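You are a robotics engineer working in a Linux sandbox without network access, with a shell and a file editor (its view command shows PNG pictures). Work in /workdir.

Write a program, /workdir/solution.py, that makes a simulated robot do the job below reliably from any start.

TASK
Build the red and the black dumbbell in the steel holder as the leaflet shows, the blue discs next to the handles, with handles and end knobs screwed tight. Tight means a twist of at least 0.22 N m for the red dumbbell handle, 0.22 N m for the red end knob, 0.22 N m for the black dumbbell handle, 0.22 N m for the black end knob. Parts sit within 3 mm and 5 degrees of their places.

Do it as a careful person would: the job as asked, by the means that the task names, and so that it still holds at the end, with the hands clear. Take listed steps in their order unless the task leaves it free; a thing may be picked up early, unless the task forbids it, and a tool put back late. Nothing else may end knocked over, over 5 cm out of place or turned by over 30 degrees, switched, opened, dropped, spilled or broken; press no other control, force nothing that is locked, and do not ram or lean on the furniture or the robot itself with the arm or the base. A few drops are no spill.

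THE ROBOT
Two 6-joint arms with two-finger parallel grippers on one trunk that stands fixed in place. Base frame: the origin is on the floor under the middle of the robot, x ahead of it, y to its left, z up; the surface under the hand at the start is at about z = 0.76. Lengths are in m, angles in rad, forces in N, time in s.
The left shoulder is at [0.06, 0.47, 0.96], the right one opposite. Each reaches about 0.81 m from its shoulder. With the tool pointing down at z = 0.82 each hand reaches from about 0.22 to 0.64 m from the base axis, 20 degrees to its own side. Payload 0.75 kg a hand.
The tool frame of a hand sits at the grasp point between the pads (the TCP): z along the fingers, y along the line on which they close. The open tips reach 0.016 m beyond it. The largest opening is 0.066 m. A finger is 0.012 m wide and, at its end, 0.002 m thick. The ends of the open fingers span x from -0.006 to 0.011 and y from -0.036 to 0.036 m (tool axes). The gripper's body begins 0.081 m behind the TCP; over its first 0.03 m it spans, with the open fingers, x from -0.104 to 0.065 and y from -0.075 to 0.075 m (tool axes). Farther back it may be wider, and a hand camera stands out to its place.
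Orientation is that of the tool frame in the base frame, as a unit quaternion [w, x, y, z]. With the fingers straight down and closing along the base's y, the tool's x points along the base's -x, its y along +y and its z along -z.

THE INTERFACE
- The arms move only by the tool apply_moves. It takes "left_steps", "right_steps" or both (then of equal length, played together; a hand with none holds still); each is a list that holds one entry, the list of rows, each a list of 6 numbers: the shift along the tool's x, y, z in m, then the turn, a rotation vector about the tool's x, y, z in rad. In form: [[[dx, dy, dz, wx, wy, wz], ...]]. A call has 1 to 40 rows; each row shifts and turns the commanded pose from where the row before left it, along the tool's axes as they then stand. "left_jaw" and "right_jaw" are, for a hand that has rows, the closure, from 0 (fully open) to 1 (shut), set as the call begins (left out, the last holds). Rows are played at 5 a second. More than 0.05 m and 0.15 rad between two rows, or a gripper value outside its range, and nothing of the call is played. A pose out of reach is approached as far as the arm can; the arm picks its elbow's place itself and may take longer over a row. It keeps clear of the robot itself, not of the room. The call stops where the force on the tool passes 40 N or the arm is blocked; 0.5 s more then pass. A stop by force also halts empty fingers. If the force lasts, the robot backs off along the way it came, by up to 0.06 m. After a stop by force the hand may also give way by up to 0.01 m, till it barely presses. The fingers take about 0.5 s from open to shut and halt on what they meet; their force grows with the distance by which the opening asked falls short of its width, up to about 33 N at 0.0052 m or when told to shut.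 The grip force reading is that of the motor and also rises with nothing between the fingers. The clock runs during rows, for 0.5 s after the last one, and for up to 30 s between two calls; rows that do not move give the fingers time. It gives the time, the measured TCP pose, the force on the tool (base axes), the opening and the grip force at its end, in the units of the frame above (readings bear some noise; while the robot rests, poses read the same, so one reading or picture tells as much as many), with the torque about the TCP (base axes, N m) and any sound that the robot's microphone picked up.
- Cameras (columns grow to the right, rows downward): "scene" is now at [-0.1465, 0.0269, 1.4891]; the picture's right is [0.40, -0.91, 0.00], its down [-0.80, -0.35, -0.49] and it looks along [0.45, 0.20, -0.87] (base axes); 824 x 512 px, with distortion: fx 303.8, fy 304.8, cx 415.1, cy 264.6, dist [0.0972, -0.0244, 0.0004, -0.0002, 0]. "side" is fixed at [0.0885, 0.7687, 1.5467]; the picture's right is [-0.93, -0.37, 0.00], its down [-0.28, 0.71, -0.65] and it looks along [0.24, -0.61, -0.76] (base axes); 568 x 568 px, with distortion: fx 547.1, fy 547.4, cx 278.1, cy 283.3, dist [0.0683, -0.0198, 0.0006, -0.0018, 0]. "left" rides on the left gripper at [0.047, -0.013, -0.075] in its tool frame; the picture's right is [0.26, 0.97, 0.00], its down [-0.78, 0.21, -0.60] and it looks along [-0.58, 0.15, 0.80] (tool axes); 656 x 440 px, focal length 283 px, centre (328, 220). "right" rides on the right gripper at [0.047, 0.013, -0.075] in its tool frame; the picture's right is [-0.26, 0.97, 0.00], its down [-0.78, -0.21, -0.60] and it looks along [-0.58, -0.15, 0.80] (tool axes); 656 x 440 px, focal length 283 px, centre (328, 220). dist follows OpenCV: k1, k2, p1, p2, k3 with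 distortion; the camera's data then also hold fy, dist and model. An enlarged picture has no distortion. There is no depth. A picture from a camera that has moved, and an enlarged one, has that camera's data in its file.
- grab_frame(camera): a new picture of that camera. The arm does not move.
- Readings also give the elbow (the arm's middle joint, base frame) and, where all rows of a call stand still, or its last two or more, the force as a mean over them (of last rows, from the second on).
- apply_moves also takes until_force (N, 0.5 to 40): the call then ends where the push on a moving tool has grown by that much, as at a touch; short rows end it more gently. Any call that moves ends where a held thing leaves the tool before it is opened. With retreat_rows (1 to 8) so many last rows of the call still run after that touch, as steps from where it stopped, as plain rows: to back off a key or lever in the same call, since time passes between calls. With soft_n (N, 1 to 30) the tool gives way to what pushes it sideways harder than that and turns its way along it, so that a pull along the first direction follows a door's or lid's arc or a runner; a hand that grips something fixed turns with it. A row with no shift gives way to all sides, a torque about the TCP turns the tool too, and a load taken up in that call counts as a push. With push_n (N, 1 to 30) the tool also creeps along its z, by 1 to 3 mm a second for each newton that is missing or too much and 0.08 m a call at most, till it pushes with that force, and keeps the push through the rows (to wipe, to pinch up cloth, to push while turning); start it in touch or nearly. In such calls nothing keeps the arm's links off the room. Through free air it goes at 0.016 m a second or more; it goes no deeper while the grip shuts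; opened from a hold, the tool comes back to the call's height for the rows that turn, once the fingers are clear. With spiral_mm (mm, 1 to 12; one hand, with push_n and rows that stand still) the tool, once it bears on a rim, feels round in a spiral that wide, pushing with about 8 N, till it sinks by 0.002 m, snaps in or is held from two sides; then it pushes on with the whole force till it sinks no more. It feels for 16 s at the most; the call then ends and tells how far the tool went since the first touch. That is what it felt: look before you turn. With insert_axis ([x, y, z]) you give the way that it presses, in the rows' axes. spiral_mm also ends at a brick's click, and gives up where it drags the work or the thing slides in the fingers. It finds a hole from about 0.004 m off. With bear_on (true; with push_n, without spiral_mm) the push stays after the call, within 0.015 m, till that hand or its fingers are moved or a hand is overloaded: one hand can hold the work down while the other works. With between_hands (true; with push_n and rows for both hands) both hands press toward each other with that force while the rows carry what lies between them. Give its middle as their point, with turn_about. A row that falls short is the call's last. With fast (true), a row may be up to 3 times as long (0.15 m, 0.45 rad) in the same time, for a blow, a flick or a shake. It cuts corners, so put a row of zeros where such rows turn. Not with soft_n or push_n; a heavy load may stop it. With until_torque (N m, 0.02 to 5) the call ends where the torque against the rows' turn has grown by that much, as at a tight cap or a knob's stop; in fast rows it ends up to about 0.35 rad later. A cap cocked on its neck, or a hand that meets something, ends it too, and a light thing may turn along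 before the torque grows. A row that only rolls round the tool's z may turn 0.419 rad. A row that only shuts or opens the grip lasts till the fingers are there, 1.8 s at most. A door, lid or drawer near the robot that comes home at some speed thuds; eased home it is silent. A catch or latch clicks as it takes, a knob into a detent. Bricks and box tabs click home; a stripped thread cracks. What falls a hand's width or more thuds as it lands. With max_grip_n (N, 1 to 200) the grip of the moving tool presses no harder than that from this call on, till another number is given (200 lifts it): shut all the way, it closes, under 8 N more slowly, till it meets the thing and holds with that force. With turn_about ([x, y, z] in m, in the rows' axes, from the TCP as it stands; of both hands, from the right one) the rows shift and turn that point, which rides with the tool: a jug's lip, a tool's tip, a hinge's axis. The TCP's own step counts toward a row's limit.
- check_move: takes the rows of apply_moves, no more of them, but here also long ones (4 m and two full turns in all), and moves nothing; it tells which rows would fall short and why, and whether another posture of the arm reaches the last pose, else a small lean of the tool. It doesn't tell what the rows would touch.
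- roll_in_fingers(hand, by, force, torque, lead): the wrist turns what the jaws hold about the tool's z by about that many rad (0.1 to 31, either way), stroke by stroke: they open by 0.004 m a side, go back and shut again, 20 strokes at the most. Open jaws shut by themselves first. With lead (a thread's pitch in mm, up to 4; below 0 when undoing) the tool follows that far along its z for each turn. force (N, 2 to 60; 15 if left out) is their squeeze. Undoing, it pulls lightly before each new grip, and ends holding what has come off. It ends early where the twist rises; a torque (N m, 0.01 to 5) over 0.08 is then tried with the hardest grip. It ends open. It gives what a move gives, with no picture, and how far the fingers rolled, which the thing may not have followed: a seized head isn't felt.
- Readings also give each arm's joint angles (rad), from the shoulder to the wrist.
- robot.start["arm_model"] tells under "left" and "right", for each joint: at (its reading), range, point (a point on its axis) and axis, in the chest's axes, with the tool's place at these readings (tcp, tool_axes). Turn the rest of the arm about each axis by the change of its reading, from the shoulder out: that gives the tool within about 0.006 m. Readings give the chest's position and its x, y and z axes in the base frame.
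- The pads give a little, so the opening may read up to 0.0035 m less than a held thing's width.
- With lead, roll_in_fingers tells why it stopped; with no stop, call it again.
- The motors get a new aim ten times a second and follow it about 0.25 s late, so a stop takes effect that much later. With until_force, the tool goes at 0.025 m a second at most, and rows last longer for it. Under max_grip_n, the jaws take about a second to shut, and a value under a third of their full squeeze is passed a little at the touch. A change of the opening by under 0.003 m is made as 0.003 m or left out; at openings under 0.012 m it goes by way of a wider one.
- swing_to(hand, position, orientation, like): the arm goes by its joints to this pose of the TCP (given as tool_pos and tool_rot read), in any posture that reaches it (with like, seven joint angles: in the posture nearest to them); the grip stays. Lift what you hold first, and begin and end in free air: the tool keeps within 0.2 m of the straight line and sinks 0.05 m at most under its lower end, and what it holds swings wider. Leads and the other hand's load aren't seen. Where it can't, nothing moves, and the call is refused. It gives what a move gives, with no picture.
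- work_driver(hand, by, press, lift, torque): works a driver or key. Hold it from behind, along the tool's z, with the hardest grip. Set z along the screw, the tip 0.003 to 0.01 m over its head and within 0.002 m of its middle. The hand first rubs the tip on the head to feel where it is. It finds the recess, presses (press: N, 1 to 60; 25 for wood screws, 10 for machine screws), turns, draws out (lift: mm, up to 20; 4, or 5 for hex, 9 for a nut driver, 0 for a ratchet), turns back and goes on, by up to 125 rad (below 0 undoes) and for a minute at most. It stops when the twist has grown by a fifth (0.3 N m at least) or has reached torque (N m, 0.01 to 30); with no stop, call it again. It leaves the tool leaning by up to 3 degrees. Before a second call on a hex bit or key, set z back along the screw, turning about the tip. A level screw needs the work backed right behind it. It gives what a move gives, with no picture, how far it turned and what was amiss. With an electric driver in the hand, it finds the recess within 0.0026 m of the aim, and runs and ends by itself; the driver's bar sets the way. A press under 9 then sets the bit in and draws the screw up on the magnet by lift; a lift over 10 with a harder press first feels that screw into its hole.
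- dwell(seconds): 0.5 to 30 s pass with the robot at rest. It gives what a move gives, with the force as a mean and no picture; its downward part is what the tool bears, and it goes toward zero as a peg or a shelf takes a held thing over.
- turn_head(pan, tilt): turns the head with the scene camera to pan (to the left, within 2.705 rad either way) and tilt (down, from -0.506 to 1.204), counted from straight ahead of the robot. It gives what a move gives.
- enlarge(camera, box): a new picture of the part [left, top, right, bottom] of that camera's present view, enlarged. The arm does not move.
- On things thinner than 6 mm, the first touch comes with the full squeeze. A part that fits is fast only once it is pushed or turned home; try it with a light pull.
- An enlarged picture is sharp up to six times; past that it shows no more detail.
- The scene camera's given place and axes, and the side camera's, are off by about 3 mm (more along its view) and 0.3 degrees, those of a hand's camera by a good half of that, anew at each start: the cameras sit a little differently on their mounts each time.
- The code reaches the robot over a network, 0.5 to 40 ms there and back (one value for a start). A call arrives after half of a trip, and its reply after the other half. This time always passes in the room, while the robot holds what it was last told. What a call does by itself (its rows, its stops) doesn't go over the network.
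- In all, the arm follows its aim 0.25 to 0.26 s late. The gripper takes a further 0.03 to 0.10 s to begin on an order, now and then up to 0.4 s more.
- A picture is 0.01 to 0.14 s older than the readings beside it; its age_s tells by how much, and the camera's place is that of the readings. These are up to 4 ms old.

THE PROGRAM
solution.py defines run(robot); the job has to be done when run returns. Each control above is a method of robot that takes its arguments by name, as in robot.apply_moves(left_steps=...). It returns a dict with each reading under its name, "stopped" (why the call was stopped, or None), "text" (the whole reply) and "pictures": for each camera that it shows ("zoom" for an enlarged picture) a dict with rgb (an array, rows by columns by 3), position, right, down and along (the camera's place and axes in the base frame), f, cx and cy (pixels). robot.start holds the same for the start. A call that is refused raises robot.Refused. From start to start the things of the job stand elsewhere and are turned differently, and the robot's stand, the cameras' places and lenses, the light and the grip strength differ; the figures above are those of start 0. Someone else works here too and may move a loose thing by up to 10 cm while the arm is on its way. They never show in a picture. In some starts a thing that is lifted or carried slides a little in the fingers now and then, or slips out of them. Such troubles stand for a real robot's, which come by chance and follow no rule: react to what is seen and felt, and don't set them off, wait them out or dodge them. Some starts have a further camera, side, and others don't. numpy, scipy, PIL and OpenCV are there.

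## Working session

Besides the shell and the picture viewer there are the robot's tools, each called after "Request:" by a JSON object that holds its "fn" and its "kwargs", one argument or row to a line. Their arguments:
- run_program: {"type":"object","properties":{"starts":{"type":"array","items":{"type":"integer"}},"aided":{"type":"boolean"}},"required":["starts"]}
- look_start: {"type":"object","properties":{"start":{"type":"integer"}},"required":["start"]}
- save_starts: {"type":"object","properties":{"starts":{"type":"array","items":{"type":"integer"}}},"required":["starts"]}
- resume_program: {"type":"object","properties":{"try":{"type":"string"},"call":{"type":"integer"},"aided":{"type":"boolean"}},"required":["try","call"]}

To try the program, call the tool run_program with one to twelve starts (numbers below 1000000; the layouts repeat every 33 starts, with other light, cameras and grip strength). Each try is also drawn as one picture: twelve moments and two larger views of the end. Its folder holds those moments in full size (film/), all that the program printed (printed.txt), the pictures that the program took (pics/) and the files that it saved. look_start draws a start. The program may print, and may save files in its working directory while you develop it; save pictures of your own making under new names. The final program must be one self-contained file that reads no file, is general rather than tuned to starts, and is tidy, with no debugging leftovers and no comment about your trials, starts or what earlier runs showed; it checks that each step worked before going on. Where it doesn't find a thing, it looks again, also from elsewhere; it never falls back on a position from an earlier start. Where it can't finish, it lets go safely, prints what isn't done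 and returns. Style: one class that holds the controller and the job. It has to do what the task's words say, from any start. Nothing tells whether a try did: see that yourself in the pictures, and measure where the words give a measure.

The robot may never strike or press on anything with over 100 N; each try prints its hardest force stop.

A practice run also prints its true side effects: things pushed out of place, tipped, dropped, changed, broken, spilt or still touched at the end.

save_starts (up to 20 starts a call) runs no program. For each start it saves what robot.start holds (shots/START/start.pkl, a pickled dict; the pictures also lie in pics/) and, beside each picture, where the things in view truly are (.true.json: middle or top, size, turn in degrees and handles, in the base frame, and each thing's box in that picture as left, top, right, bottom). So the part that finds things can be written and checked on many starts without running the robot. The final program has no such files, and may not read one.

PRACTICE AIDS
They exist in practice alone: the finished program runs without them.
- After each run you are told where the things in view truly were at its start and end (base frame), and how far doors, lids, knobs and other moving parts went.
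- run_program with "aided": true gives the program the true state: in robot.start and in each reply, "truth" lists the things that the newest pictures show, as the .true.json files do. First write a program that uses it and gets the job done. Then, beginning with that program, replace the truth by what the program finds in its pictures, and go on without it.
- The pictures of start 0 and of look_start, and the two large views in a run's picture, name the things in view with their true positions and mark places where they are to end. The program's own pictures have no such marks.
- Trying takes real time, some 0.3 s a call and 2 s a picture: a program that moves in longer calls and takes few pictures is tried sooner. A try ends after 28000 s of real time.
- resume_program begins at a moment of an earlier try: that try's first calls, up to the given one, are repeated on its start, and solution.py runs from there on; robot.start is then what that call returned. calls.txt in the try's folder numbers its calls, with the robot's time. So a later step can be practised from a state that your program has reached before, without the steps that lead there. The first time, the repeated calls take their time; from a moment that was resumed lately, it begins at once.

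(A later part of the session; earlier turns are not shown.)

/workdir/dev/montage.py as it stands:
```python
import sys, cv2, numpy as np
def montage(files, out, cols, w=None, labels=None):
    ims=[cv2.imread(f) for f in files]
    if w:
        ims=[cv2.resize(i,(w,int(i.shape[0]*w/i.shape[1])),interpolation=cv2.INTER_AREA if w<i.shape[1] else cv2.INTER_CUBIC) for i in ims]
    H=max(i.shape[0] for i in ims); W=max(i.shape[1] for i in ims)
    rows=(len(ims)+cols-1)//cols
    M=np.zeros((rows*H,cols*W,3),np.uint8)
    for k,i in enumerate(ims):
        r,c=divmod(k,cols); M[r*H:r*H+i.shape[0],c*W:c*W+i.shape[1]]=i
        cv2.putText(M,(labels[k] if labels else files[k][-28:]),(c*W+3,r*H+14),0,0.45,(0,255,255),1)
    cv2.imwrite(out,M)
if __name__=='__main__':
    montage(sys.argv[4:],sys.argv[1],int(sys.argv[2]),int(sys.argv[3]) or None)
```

View /workdir/dev/m1.png

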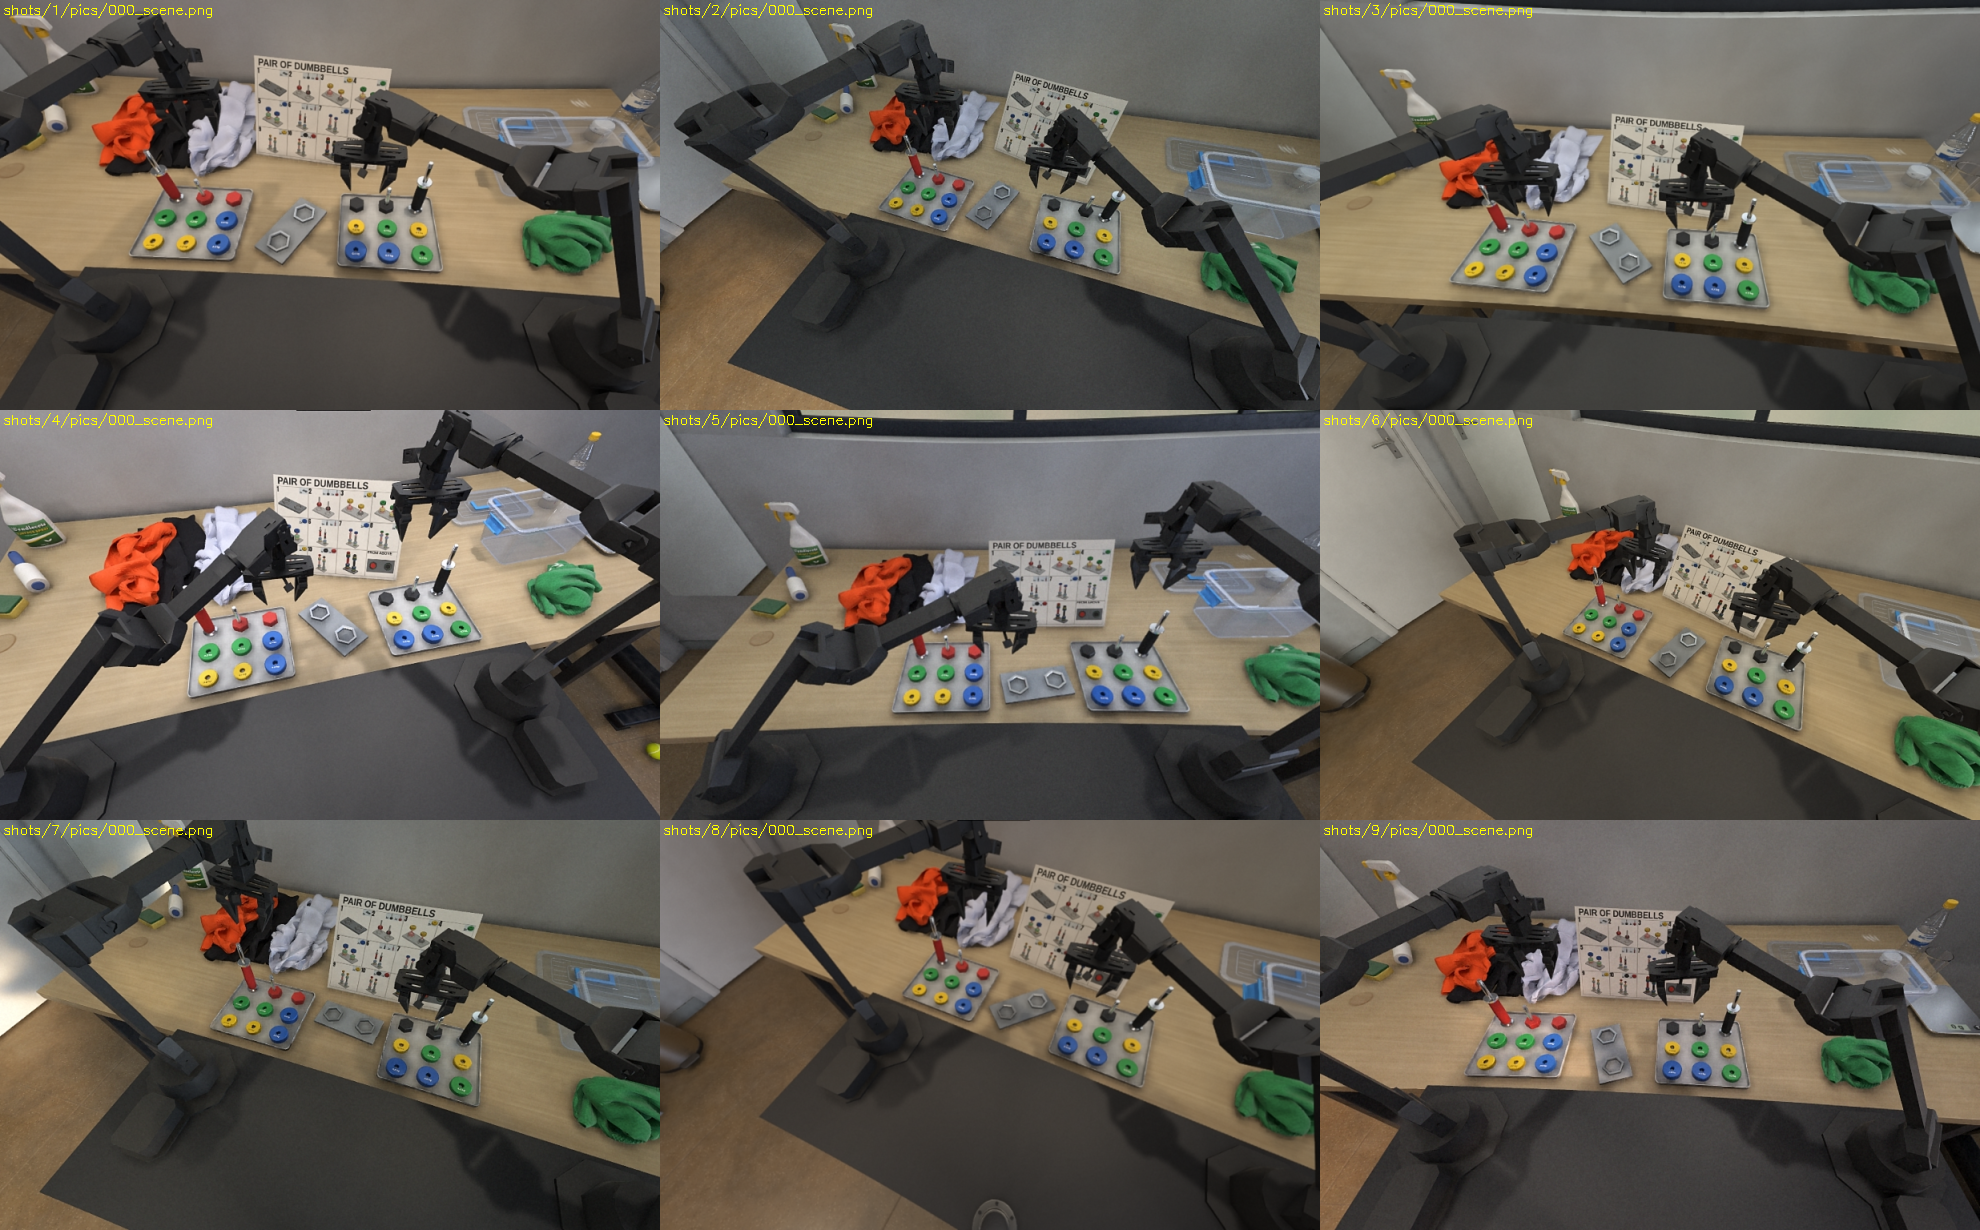

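```bash
cd /workdir; python3 - <<'EOF'
import json,glob,pickle,numpy as np
L=np.array([.06,.47]);R=np.array([.06,-.47])
for s in range(33):
    th={}
    for f in glob.glob(f'shots/{s}/pics/*.true.json'):
        for t in json.load(open(f))['things']:
            th[(t['name'],tuple(t['centre']))]=t
    h=[t for t in th.values() if 'holder' in t['name']][0]
    c=np.array(h['centre'][:2]); a=np.radians(h['yaw']); d=np.array([np.cos(a),np.sin(a)])*0.05
    g=lambda n:[t for t in th.values() if n in t['name']]
    print(s,'holder',c,h['yaw'],'distL',np.round([np.linalg.norm(c+d-L),np.linalg.norm(c-d-L)],2),'distR',np.round([np.linalg.norm(c+d-R),np.linalg.norm(c-d-R)],2),
      'redend',g('red dumbbell end')[0]['centre'][:2],g('red dumbbell end')[0]['yaw'],'blk',g('black dumbbell end')[0]['centre'][:2],g('black dumbbell end')[0]['yaw'], [t['name'][:12] for t in th.values() if 'disc' not in t['name']][4:])
EOF
cat > solution.py <<'EOF'
import numpy as np, cv2
def run(robot):
    print(robot.start.keys())
    print(robot.start.get('truth'))
    r=robot.apply_moves(right_steps=[[[0,-0.03,-0.02,0,0,0]]*9], left_steps=[[[0,0.01,-0.005,0,0,0]]*9])
    print(r['text']); print(r.keys(), r['pictures'].keys())
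    r=robot.turn_head(pan=0.2,tilt=0.7)
    print(r['text'], r['pictures'].keys())
    p=r['pictures']['scene']
    def proj(X):
        d=np.array(X)-p['position']; return p['cx']+p['f']*d@p['right']/(d@p['along']), p['cy']+p['f']*d@p['down']/(d@p['along'])
    u,v=proj([0.62,0.1,0.86])
    r=robot.enlarge(camera='scene',box=[int(u-80),int(v-60),int(u+80),int(v+60)])
    print(r['text'], {k:(v.shape if k=='rgb' else v) for k,v in r['pictures']['zoom'].items()})
    for X in ([0.366,0.149,0.77],[0.44,0.48,0.83],[0.44,-0.12,0.83]):
        u,v=proj(X)
        r=robot.enlarge(camera='scene',box=[int(u-60),int(v-45),int(u+60),int(v+45)])
    r=robot.enlarge(camera='side',box=[0,20,220,290])
    r=robot.enlarge(camera='side',box=[60,330,220,480])
    r=robot.enlarge(camera='side',box=[190,220,330,330])
    r=robot.grab_frame(camera='right')
    print(r['text'])
    r=robot.grab_frame(camera='left')
EOF
```

```text
0 holder [0.366 0.149] 8.0 distL [0.47 0.42] distR [0.72 0.66] redend [0.441, 0.45] -87.0 blk [0.445, -0.115] -90.0 []
1 holder [0.352 0.156] 150.0 distL [0.38 0.48] distR [0.7  0.69] redend [0.445, 0.435] -90.0 blk [0.445, -0.115] -90.0 []
2 holder [0.393 0.188] -19.0 distL [0.48 0.39] distR [0.75 0.73] redend [0.442, 0.43] -94.0 blk [0.451, -0.138] -1.0 []
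3 holder [0.438 0.164] 40.0 distL [0.5  0.48] distR [0.79 0.69] redend [0.494, 0.459] -93.0 blk [0.495, -0.115] -90.0 []
4 holder [ 0.386 -0.136] -150.0 distL [0.69 0.69] distR [0.42 0.52] redend [0.445, 0.135] -90.0 blk [0.445, -0.415] -90.0 []
5 holder [ 0.328 -0.144] -81.0 distL [0.72 0.62] distR [0.39 0.46] redend [0.445, 0.135] -90.0 blk [0.445, -0.415] -90.0 []
6 holder [0.352 0.154] 161.0 distL [0.39 0.47] distR [0.69 0.7 ] redend [0.441, 0.449] -91.0 blk [0.445, -0.115] -90.0 []
7 holder [0.409 0.153] -98.0 distL [0.5  0.45] distR [0.67 0.76] redend [0.445, 0.435] -90.0 blk [0.445, -0.115] -90.0 []
8 holder [0.365 0.155] 137.0 distL [0.39 0.49] distR [0.71 0.68] redend [0.443, 0.429] -90.0 blk [0.445, -0.115] -90.0 []
9 holder [0.345 0.17 ] -161.0 distL [0.4  0.44] distR [0.67 0.74] redend [0.447, 0.447] -89.0 blk [0.445, -0.115] -90.0 []
10 holder [0.397 0.156] 84.0 distL [0.43 0.49] distR [0.76 0.66] redend [0.445, 0.435] -90.0 blk [0.445, -0.115] -90.0 []
11 holder [ 0.328 -0.139] 86.0 distL [0.62 0.71] distR [0.47 0.39] redend [0.445, 0.135] -90.0 blk [0.445, -0.415] -90.0 []
12 holder [0.341 0.093] 160.0 distL [0.43 0.51] distR [0.63 0.64] redend [0.442, 0.41] -94.0 blk [0.445, -0.165] -90.0 []
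13 holder [0.381 0.216] -75.0 distL [0.45 0.37] distR [0.72 0.8 ] redend [0.495, 0.485] -90.0 blk [0.495, -0.065] -90.0 []
14 holder [0.375 0.164] 53.0 distL [0.44 0.45] distR [0.76 0.66] redend [0.445, 0.435] -90.0 blk [0.445, -0.115] -90.0 []
15 holder [0.413 0.158] 96.0 distL [0.44 0.51] distR [0.76 0.68] redend [0.445, 0.435] -90.0 blk [0.445, -0.115] -90.0 []
16 holder [0.415 0.135] 9.0 distL [0.52 0.46] distR [0.73 0.67] redend [0.445, 0.435] -90.0 blk [0.442, -0.132] 79.0 []
17 holder [0.401 0.21 ] -166.0 distL [0.4  0.46] distR [0.73 0.79] redend [0.493, 0.47] -90.0 blk [0.495, -0.065] -90.0 []
18 holder [0.404 0.143] 10.0 distL [0.51 0.45] distR [0.74 0.67] redend [0.445, 0.435] -90.0 blk [0.445, -0.124] -92.0 []
19 holder [0.459 0.186] 152.0 distL [0.44 0.54] distR [0.77 0.77] redend [0.495, 0.485] -90.0 blk [0.495, -0.065] -90.0 []
20 holder [0.378 0.152] -100.0 distL [0.48 0.42] distR [0.65 0.75] redend [0.445, 0.429] -89.0 blk [0.445, -0.115] -90.0 []
21 holder [0.403 0.233] -105.0 distL [0.44 0.4 ] distR [0.73 0.83] redend [0.495, 0.519] -90.0 blk [0.495, -0.065] -90.0 []
22 holder [0.335 0.154] -91.0 distL [0.46 0.38] distR [0.64 0.73] redend [0.445, 0.435] -90.0 blk [0.445, -0.115] -90.0 []
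23 holder [0.403 0.174] -114.0 distL [0.47 0.44] distR [0.68 0.78] redend [0.442, 0.472] -90.0 blk [0.445, -0.115] -90.0 []
24 holder [0.378 0.146] -27.0 distL [0.5  0.41] distR [0.7  0.69] redend [0.445, 0.451] -87.0 blk [0.447, -0.133] 52.0 []
25 holder [ 0.41  -0.169] 13.0 distL [0.74 0.72] distR [0.51 0.42] redend [0.442, 0.166] -90.0 blk [0.446, -0.438] -91.0 []
26 holder [0.451 0.169] 165.0 distL [0.45 0.54] distR [0.74 0.76] redend [0.495, 0.485] -90.0 blk [0.495, -0.065] -90.0 []
27 holder [0.44  0.147] -29.0 distL [0.55 0.45] distR [0.73 0.72] redend [0.495, 0.421] -91.0 blk [0.495, -0.115] -90.0 []
28 holder [0.403 0.257] 171.0 distL [0.36 0.45] distR [0.79 0.82] redend [0.494, 0.502] -92.0 blk [0.503, -0.052] 59.0 []
29 holder [ 0.349 -0.149] 65.0 distL [0.65 0.72] distR [0.48 0.38] redend [0.445, 0.135] -90.0 blk [0.462, -0.42] -167.0 []
30 holder [ 0.37  -0.126] 150.0 distL [0.63 0.71] distR [0.46 0.48] redend [0.445, 0.135] -90.0 blk [0.458, -0.407] 106.0 []
31 holder [0.412 0.189] 168.0 distL [0.41 0.5 ] distR [0.73 0.76] redend [0.494, 0.499] -90.0 blk [0.495, -0.065] -90.0 []
32 holder [0.352 0.172] 144.0 distL [0.37 0.47] distR [0.72 0.7 ] redend [0.442, 0.458] -95.0 blk [0.439, -0.133] 139.0 []
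```

Request:
{"fn": "run_program", "kwargs": {
  "starts": [0],
  "aided": true
}}

```text
start 0: the program crashed; ended at 4 s after 2 calls; force stops 0; side effects: none; picture: runs/003_start0/film.png
truly, at the start (base frame, m): steel dumbbell holder middle [0.366, 0.149, 0.77], turned 8.0 degrees; red dumbbell end middle [0.441, 0.45, 0.809], turned -87.0 degrees; small weight disc middle [0.277, 0.53, 0.771], turned -87.0 degrees; middle weight disc middle [0.365, -0.115, 0.773], turned -90.0 degrees; large weight disc middle [0.365, 0.358, 0.774], turned -87.0 degrees; large weight disc middle [0.285, -0.027, 0.774], turned -90.0 degrees; middle weight disc middle [0.285, -0.203, 0.773], turned -90.0 degrees; small weight disc middle [0.281, 0.442, 0.771], turned -87.0 degrees; black dumbbell end middle [0.445, -0.115, 0.809], turned -90.0 degrees; small weight disc middle [0.365, -0.203, 0.771], turned -90.0 degrees; middle weight disc middle [0.361, 0.446, 0.773], turned -87.0 degrees; large weight disc middle [0.285, 0.354, 0.774], turned -87.0 degrees; large weight disc middle [0.285, -0.115, 0.774], turned -90.0 degrees; middle weight disc middle [0.357, 0.534, 0.773], turned -87.0 degrees; small weight disc middle [0.365, -0.027, 0.771], turned -90.0 degrees; red dumbbell handle middle [0.437, 0.538, 0.86], turned -87.0 degrees
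truly, at the end (base frame, m): steel dumbbell holder middle [0.366, 0.149, 0.77], turned 8.0 degrees; red dumbbell end middle [0.441, 0.45, 0.809], turned -87.0 degrees; small weight disc middle [0.277, 0.53, 0.771], turned -87.0 degrees; middle weight disc middle [0.365, -0.115, 0.773], turned -90.0 degrees; large weight disc middle [0.365, 0.358, 0.774], turned -87.0 degrees; large weight disc middle [0.285, -0.027, 0.774], turned -90.0 degrees; middle weight disc middle [0.285, -0.203, 0.773], turned -90.0 degrees; small weight disc middle [0.281, 0.442, 0.771], turned -87.0 degrees; black dumbbell end middle [0.445, -0.115, 0.809], turned -90.0 degrees; small weight disc middle [0.365, -0.203, 0.771], turned -90.0 degrees; middle weight disc middle [0.361, 0.446, 0.773], turned -87.0 degrees; large weight disc middle [0.285, 0.354, 0.774], turned -87.0 degrees; large weight disc middle [0.285, -0.115, 0.774], turned -90.0 degrees; middle weight disc middle [0.357, 0.534, 0.773], turned -87.0 degrees; small weight disc middle [0.365, -0.027, 0.771], turned -90.0 degrees; red dumbbell handle middle [0.437, 0.538, 0.86], turned -87.0 degrees
l_pos: [0.3175, 0.3617, 1.1385]
left_tool_rot: [-0.017, 0.001, 1.0, 0.007]
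left_ft_force: [-0.9, -0.1, -4.0]
left_torque: [-0.01, -0.03, 0.04]
left_finger_gap: 0.066
left_grasp_force: 0.0
left_joint angles: [0.398, -0.211, 0.0, 1.538, 0.0, 1.85, 0.394]
left_elbow: [0.0561, 0.4719, 1.2662]
right_tool_pos: [0.3527, -0.3013, 1.1481]
right_tool_rot: [-0.017, -0.002, 1.0, -0.009]
right_ft_force: [-0.2, -0.1, -4.0]
right_torque: [0.04, -0.06, -0.06]
right_finger_gap: 0.066
right_grasp_force: 0.0
right_joint angles: [0.522, -0.003, 0.0, 1.278, 0.002, 1.904, 0.518]
right_elbow: [0.111, -0.4411, 1.2598]
left joints allow a turn about the tool's z of: [3.316, -2.618]
right joints allow a turn about the tool's z of: [2.443, -3.491]
chest position: [0.0001, 0.0, 0.96]
chest axes: [[1.0, 0.0, 0.0], [0.0, 1.0, 0.0], [0.0, 0.0, 1.0]]
head pan, tilt: [0.417, 1.054]
dict_keys(['stopped', 'text', 'clock', 'left_tool_pos', 'left_tool_rot', 'left_ft_force', 'left_torque', 'left_finger_gap', 'left_grasp_force', 'left_joint angles', 'left_elbow', 'right_tool_pos', 'right_tool_rot', 'right_ft_force', 'right_torque', 'right_finger_gap', 'right_grasp_force', 'right_joint angles', 'right_elbow', "left joints allow a turn about the tool's z of", "right joints allow a turn about the tool's z of", 'chest position', 'chest axes', 'head pan, tilt', 'truth', 'pictures']) dict_keys([])
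clock: 3.6
left_tool_pos: [0.3175, 0.3617, 1.1389]
left_tool_rot: [-0.016, 0.002, 1.0, 0.006]
left_ft_force: [-0.6, -0.9, -4.0]
left_torque: [0.0, -0.07, 0.1]
left_finger_gap: 0.066
left_grasp_force: 0.1
left_joint angles: [0.398, -0.211, 0.0, 1.538, 0.0, 1.85, 0.394]
left_elbow: [0.0561, 0.4719, 1.2662]
right_tool_pos: [0.3524, -0.3017, 1.149]
right_tool_rot: [-0.017, -0.003, 1.0, -0.009]
right_ft_force: [0.4, 0.5, -3.7]
right_torque: [0.01, -0.09, -0.06]
right_finger_gap: 0.066
right_grasp_force: 0.1
right_joint angles: [0.522, -0.005, 0.0, 1.276, 0.002, 1.908, 0.515]
right_elbow: [0.1101, -0.4409, 1.2601]
chest position: [0.0001, 0.0, 0.96]
chest axes: [[1.0, 0.0, 0.0], [0.0, 1.0, 0.0], [0.0, 0.0, 1.0]]
head pan, tilt: [0.202, 0.7] dict_keys([])
Traceback (most recent call last):
  File "solution.py", line 9, in run
    p=r['pictures']['scene']
      ~~~~~~~~~~~~~^^^^^^^^^
KeyError: 'scene'
```

```bash
cd /workdir; sed -i "s/    p=r\['pictures'\]\['scene'\]/    p=robot.grab_frame(camera='scene')['pictures']['scene']/; s/    print(robot.start.get('truth'))//" solution.py; ls -R runs/003_start0; cat runs/003_start0/calls.txt
```

```text
runs/003_start0:
calls.txt
film
film.png
pics
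printed.txt
solution.py

runs/003_start0/film:
00_0s.png
01_0s.png
02_0s.png
03_0s.png
04_0s.png
05_0s.png
06_4s.png
07_4s.png
08_4s.png
09_4s.png
10_4s.png
11_4s.png

runs/003_start0/pics:
000_left.json
000_left.png
000_right.json
000_right.png
000_scene.json
000_scene.png
000_side.json
000_side.png
1 2.4 s apply_moves
2 3.6 s turn_head
```

Request:
{"fn": "run_program", "kwargs": {
  "starts": [0],
  "aided": true
}}

```text
start 0: the program ran to its end; ended at 4 s after 12 calls; force stops 0; side effects: none; picture: runs/004_start0/film.png
truly, at the start (base frame, m): steel dumbbell holder middle [0.366, 0.149, 0.77], turned 8.0 degrees; red dumbbell end middle [0.441, 0.45, 0.809], turned -87.0 degrees; small weight disc middle [0.277, 0.53, 0.771], turned -87.0 degrees; middle weight disc middle [0.365, -0.115, 0.773], turned -90.0 degrees; large weight disc middle [0.365, 0.358, 0.774], turned -87.0 degrees; large weight disc middle [0.285, -0.027, 0.774], turned -90.0 degrees; middle weight disc middle [0.285, -0.203, 0.773], turned -90.0 degrees; small weight disc middle [0.281, 0.442, 0.771], turned -87.0 degrees; black dumbbell end middle [0.445, -0.115, 0.809], turned -90.0 degrees; small weight disc middle [0.365, -0.203, 0.771], turned -90.0 degrees; middle weight disc middle [0.361, 0.446, 0.773], turned -87.0 degrees; large weight disc middle [0.285, 0.354, 0.774], turned -87.0 degrees; large weight disc middle [0.285, -0.115, 0.774], turned -90.0 degrees; middle weight disc middle [0.357, 0.534, 0.773], turned -87.0 degrees; small weight disc middle [0.365, -0.027, 0.771], turned -90.0 degrees; red dumbbell handle middle [0.437, 0.538, 0.86], turned -87.0 degrees
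truly, at the end (base frame, m): steel dumbbell holder middle [0.366, 0.149, 0.77], turned 8.0 degrees; red dumbbell end middle [0.441, 0.45, 0.809], turned -87.0 degrees; small weight disc middle [0.277, 0.53, 0.771], turned -87.0 degrees; middle weight disc middle [0.365, -0.115, 0.773], turned -90.0 degrees; large weight disc middle [0.365, 0.358, 0.774], turned -87.0 degrees; large weight disc middle [0.285, -0.027, 0.774], turned -90.0 degrees; middle weight disc middle [0.285, -0.203, 0.773], turned -90.0 degrees; small weight disc middle [0.281, 0.442, 0.771], turned -87.0 degrees; black dumbbell end middle [0.445, -0.115, 0.809], turned -90.0 degrees; small weight disc middle [0.365, -0.203, 0.771], turned -90.0 degrees; middle weight disc middle [0.361, 0.446, 0.773], turned -87.0 degrees; large weight disc middle [0.285, 0.354, 0.774], turned -87.0 degrees; large weight disc middle [0.285, -0.115, 0.774], turned -90.0 degrees; middle weight disc middle [0.357, 0.534, 0.773], turned -87.0 degrees; small weight disc middle [0.365, -0.027, 0.771], turned -90.0 degrees; red dumbbell handle middle [0.437, 0.538, 0.86], turned -87.0 degrees
lt', 'truth', 'pictures', 'arm_model'])
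clock: 2.4
left_tool_pos: [0.3175, 0.3615, 1.1386]
left_tool_rot: [-0.017, 0.001, 1.0, 0.007]
left_ft_force: [-1.0, -0.1, -4.0]
left_torque: [-0.01, -0.03, 0.04]
left_finger_gap: 0.066
left_grasp_force: 0.0
left_joint angles: [0.4, -0.211, 0.0, 1.538, 0.0, 1.852, 0.396]
left_elbow: [0.0561, 0.4719, 1.2662]
right_tool_pos: [0.3525, -0.3018, 1.1483]
right_tool_rot: [-0.016, -0.002, 1.0, -0.009]
right_ft_force: [-0.1, -0.3, -4.0]
right_torque: [0.05, -0.05, -0.07]
right_finger_gap: 0.066
right_grasp_force: 0.0
right_joint angles: [0.52, -0.005, 0.0, 1.279, 0.002, 1.904, 0.517]
right_elbow: [0.11, -0.4411, 1.2598]
left joints allow a turn about the tool's z of: [3.316, -2.618]
right joints allow a turn about the tool's z of: [2.443, -3.491]
chest position: [0.0001, 0.0, 0.96]
chest axes: [[1.0, 0.0, 0.0], [0.0, 1.0, 0.0], [0.0, 0.0, 1.0]]
head pan, tilt: [0.417, 1.054]
dict_keys(['stopped', 'text', 'clock', 'left_tool_pos', 'left_tool_rot', 'left_ft_force', 'left_torque', 'left_finger_gap', 'left_grasp_force', 'left_joint angles', 'left_elbow', 'right_tool_pos', 'right_tool_rot', 'right_ft_force', 'right_torque', 'right_finger_gap', 'right_grasp_force', 'right_joint angles', 'right_elbow', "left joints allow a turn about the tool's z of", "right joints allow a turn about the tool's z of", 'chest position', 'chest axes', 'head pan, tilt', 'truth', 'pictures']) dict_keys([])
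clock: 3.6
left_tool_pos: [0.3175, 0.3616, 1.139]
left_tool_rot: [-0.016, 0.001, 1.0, 0.006]
left_ft_force: [-0.6, -0.9, -4.0]
left_torque: [0.0, -0.07, 0.1]
left_finger_gap: 0.066
left_grasp_force: 0.1
left_joint angles: [0.398, -0.211, 0.0, 1.536, 0.0, 1.852, 0.396]
left_elbow: [0.0561, 0.4719, 1.2662]
right_tool_pos: [0.3526, -0.3021, 1.149]
right_tool_rot: [-0.016, -0.003, 1.0, -0.009]
right_ft_force: [0.3, 0.3, -3.7]
right_torque: [0.01, -0.09, -0.06]
right_finger_gap: 0.066
right_grasp_force: 0.1
right_joint angles: [0.52, -0.005, 0.0, 1.278, 0.002, 1.906, 0.515]
right_elbow: [0.11, -0.4411, 1.2598]
chest position: [0.0001, 0.0, 0.96]
chest axes: [[1.0, 0.0, 0.0], [0.0, 1.0, 0.0], [0.0, 0.0, 1.0]]
head pan, tilt: [0.201, 0.7] dict_keys([])
4.29 times; it has an f, cx and cy of its own {'position': array([-0.1238,  0.017 ,  1.5162]), 'right': array([ 0.2001, -0.9798,  0.    ]), 'down': array([-0.6308, -0.1288, -0.7651]), 'along': array([ 0.7497,  0.1531, -0.6439]), 'f': 1303.5, 'cx': 328.1, 'cy': 228.3, 'age_s': 0.116, 'rgb': (511, 824, 3)}
taken
```

```bash
cd /workdir; ls runs/004_start0/pics; cat runs/004_start0/calls.txt
```

```text
000_left.json
000_left.png
000_right.json
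000_right.png
000_scene.json
000_scene.png
000_side.json
000_side.png
003_scene.json
003_scene.png
004_zoom.json
004_zoom.png
005_zoom.json
005_zoom.png
006_zoom.json
006_zoom.png
007_zoom.json
007_zoom.png
008_zoom.json
008_zoom.png
009_zoom.json
009_zoom.png
010_zoom.json
010_zoom.png
011_right.json
011_right.png
012_left.json
012_left.png
1 2.4 s apply_moves
2 3.6 s turn_head
3 3.7 s grab_frame
4 3.7 s enlarge
5 3.8 s enlarge
6 3.8 s enlarge
7 3.8 s enlarge
8 3.9 s enlarge
9 3.9 s enlarge
10 3.9 s enlarge
11 4.0 s grab_frame
12 4.0 s grab_frame
```

View /workdir/runs/004_start0/film.png

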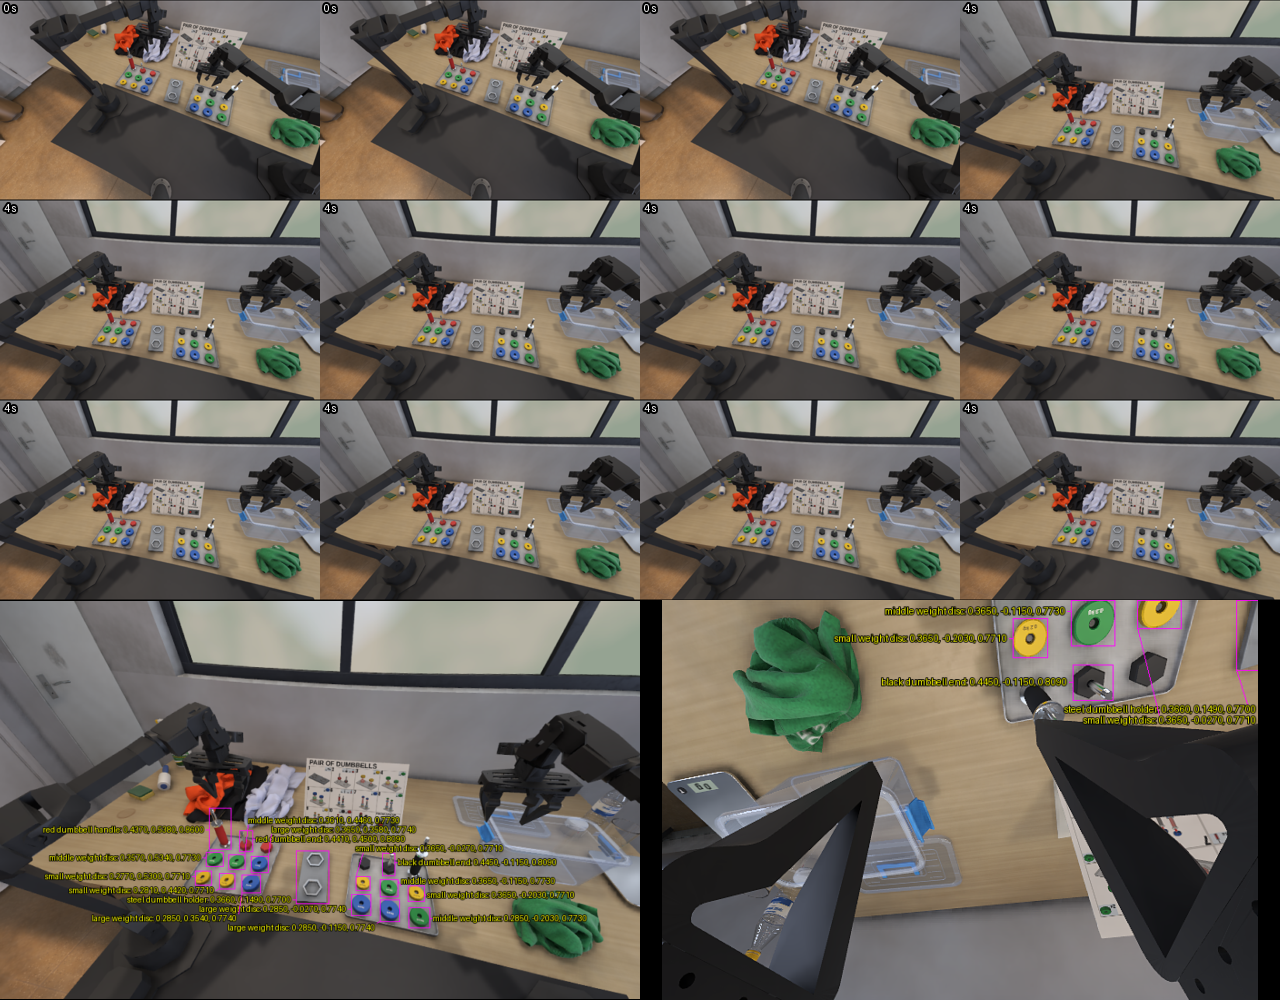

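View /workdir/runs/004_start0/pics/004_zoom.png

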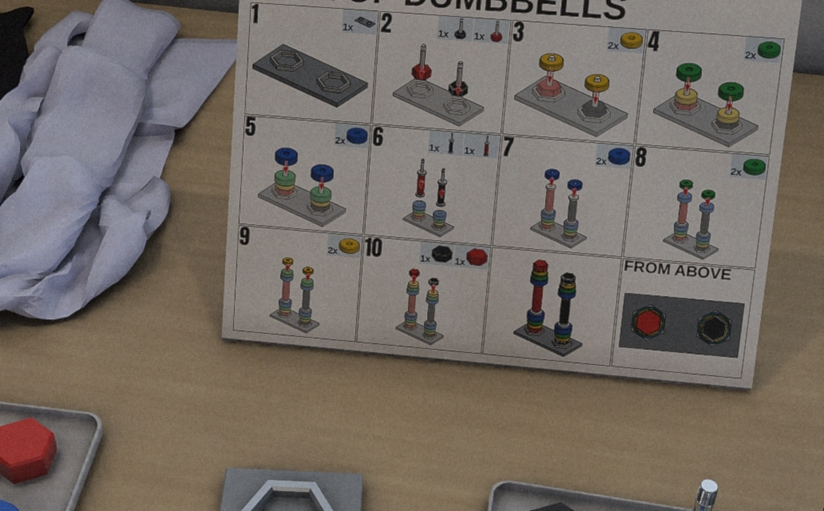

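```bash
cd /workdir; python3 dev/montage.py dev/m1.png 3 0 runs/004_start0/pics/0{05,06,07,08,09,10}_zoom.png
```

```text
(no output)
```

View /workdir/dev/m1.png

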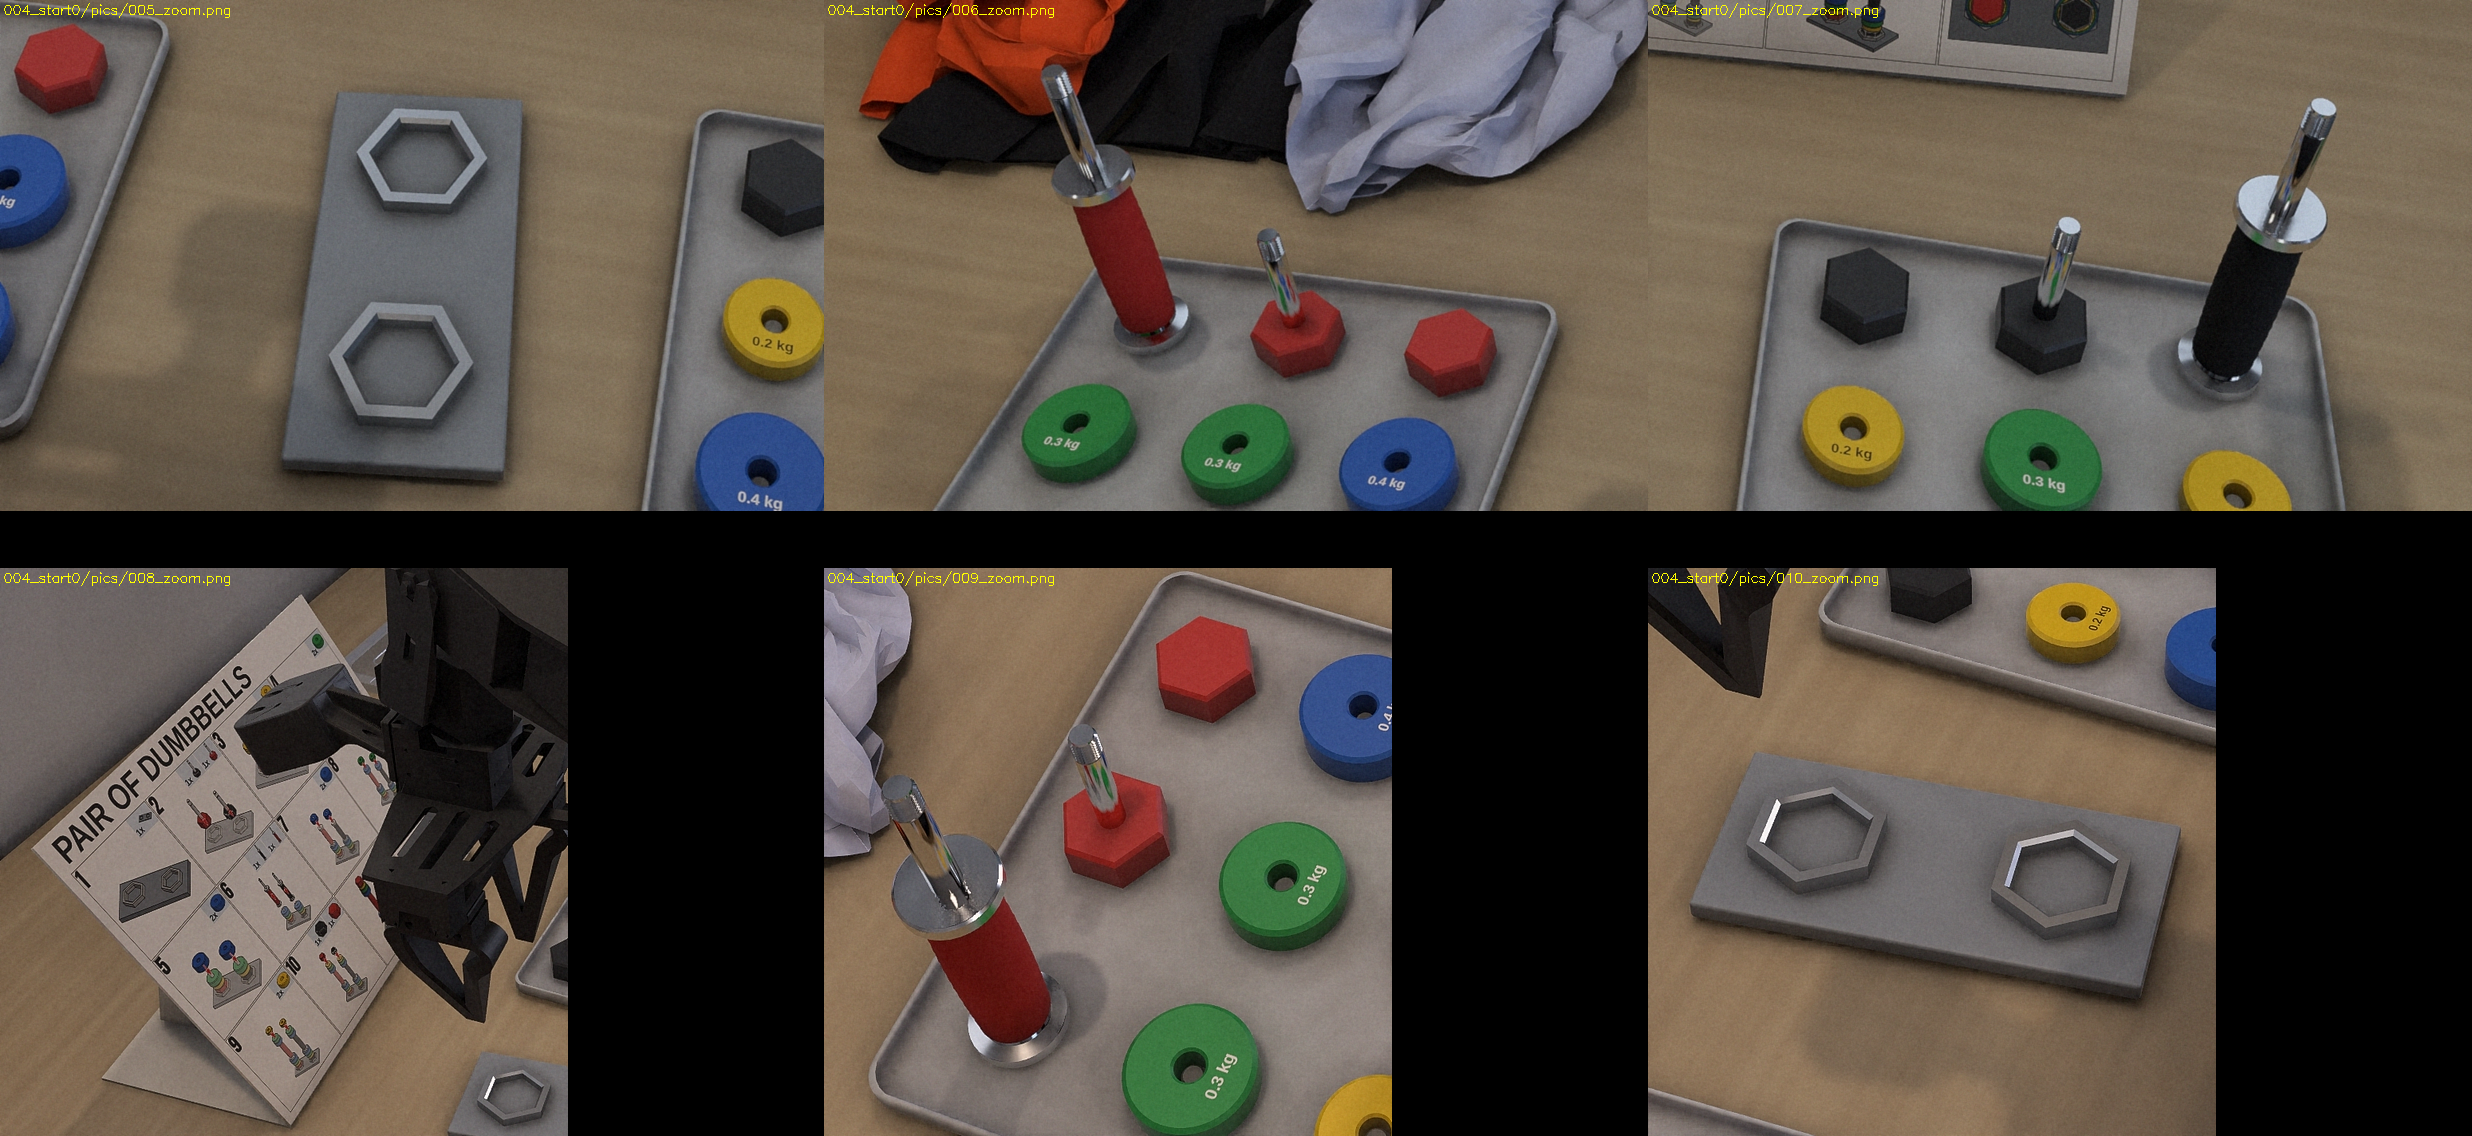

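Request:
{"fn": "look_start", "kwargs": {
  "start": 27
}}

```text
clock: 0.0
left_tool_pos: [0.4628, 0.3674, 0.9995]
left_tool_rot: [-0.01, 0.001, 1.0, 0.002]
left_ft_force: [-0.4, 0.4, -1.1]
left_torque: [-0.06, -0.03, -0.01]
left_finger_gap: 0.066
left_grasp_force: 0.0
left_joint angles: [0.25, 0.216, 0.0, 1.492, 0.002, 1.454, 0.246]
left_elbow: [0.179, 0.4401, 1.2399]
right_tool_pos: [0.346, -0.0621, 0.9708]
right_tool_rot: [-0.006, -0.004, 1.0, -0.01]
right_ft_force: [-0.5, 0.4, -0.4]
right_torque: [0.01, 0.01, -0.01]
right_finger_gap: 0.066
right_grasp_force: 0.1
right_joint angles: [0.96, 0.531, 0.0, 1.101, 0.0, 1.532, 0.951]
right_elbow: [0.1769, -0.304, 1.1891]
chest position: [0.0001, 0.0001, 0.9599]
chest axes: [[1.0, 0.0, 0.0], [0.0, 1.0, 0.0], [0.0, 0.0, 1.0]]
head pan, tilt: [0.37, 0.951]
pictures: runs/005_start27/pics/000_scene.png, runs/005_start27/pics/000_right.png, runs/005_start27/pics/000_left.png, runs/005_start27/pics/000_side.png
```

```bash
cd /workdir; cat > dev/base.py <<'EOF'
import numpy as np, cv2, pickle, time, os
from scipy.spatial.transform import Rotation as Rot
def quat(q): return Rot.from_quat([q[1],q[2],q[3],q[0]]).as_matrix()
def rv(v): return Rot.from_rotvec(v).as_matrix()
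def lg(R): return Rot.from_matrix(R).as_rotvec()
DOWN=np.diag([-1.,1.,-1.])
def ori(yaw,pitch=0,roll=0): return rv([0,0,yaw])@rv([0,-pitch,0])@rv([roll,0,0])@DOWN
class X:
    def __init__(s,robot):
        s.r=robot; s.last=robot.start; s.log=[]
        s.cmd={h:s.pose(h) for h in ('left','right')}
    def pose(s,h): return np.array(s.last[h+'_tool_pos']),quat(s.last[h+'_tool_rot'])
    def rows(s,h,p,R,step=0.03,turn=0.12,n=None):
        p0,R0=s.cmd[h]; w=lg(R0.T@R)
        n=n or int(max(1,np.ceil(np.linalg.norm(p-p0)/step),np.ceil(np.linalg.norm(w)/turn)))
        out=[]
        for i in range(n):
            Ri=R0@rv(w*i/n); out.append([*map(float,Ri.T@(p-p0)/n),*map(float,w/n)])
        return out
    def go(s,h,p,R,step=0.03,turn=0.12,tail=0,**kw):
        p=np.array(p,float); rows=s.rows(h,p,R,step,turn)+[[0]*6]*tail
        for i in range(0,len(rows),40):
            s.last=s.r.apply_moves(**{h+'_steps':[rows[i:i+40]]},**kw)
        s.cmd[h]=(p,R)
        if s.last['stopped']: print('STOP',s.last['stopped'])
        return s.err(h)
    def err(s,h):
        p,R=s.pose(h); return np.round((p-s.cmd[h][0])*1000,1),np.round(np.degrees(lg(R@s.cmd[h][1].T)),2)
    def shot(s,cam,tag=''):
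        r=s.r.grab_frame(camera=cam); pic=r['pictures'][cam]
        s.log.append(dict(tag=tag,cam=cam,pic=pic,read={k:v for k,v in s.last.items() if k not in('pictures','text')},cmd=dict(s.cmd),truth=r.get('truth')))
        return pic
    def zoom(s,cam,box,tag=''):
        r=s.r.enlarge(camera=cam,box=[int(b) for b in box]); pic=r['pictures']['zoom']
        s.log.append(dict(tag=tag,cam='zoom'+cam,pic=pic,read={k:v for k,v in s.last.items() if k not in('pictures','text')},cmd=dict(s.cmd),truth=r.get('truth')))
        return pic
    def save(s): pickle.dump(s.log,open('log.pkl','wb'))
EOF
cat dev/base.py > solution.py; cat >> solution.py <<'EOF'
def run(robot):
    t0=time.time(); print(os.getcwd(), os.path.exists('/workdir/dev/base.py'), os.cpu_count())
    x=X(robot); h='left'
    print(x.go('right',[0.33,-0.3,1.05],ori(0)))
    P=np.array([0.36,0.42,1.0])
    print(x.go(h,P,ori(0)))
    for i in range(3): print('zero',x.go(h,P,ori(0)))
    for d in ([1,0,0],[-1,0,0],[0,1,0],[0,-1,0],[0,0,1],[0,0,-1]):
        for i in range(6):
            P=P+np.array(d)*0.002
            e=x.go(h,P,ori(0)); print(d,e[0],e[1],x.last[h+'_ft_force'])
        x.shot(h,'bl')
    print('t',time.time()-t0)
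    rng=np.random.default_rng(0)
    for i in range(30):
        yaw=rng.uniform(-2.0,2.0); pitch=rng.uniform(-0.25,0.25)*(i>=15); roll=rng.uniform(-0.15,0.15)*(i>=15)
        z=rng.uniform(0.88,1.0)
        c=np.array([0.32,0.41,z])+np.array([np.cos(yaw),np.sin(yaw),0])*(-(z-0.78)*0.15)
        c[2]=max(z,0.99) if abs(yaw)>0.0 and c[1]>0.43 else z
        c[2]=max(c[2],0.90)
        e=x.go(h,c,ori(yaw,pitch,roll),tail=1); x.shot(h,'rnd')
        print(i,np.round(c,3),round(yaw,2),e[0],e[1])
    print('t',time.time()-t0)
    x.save()
EOF
```

```text
(no output)
```

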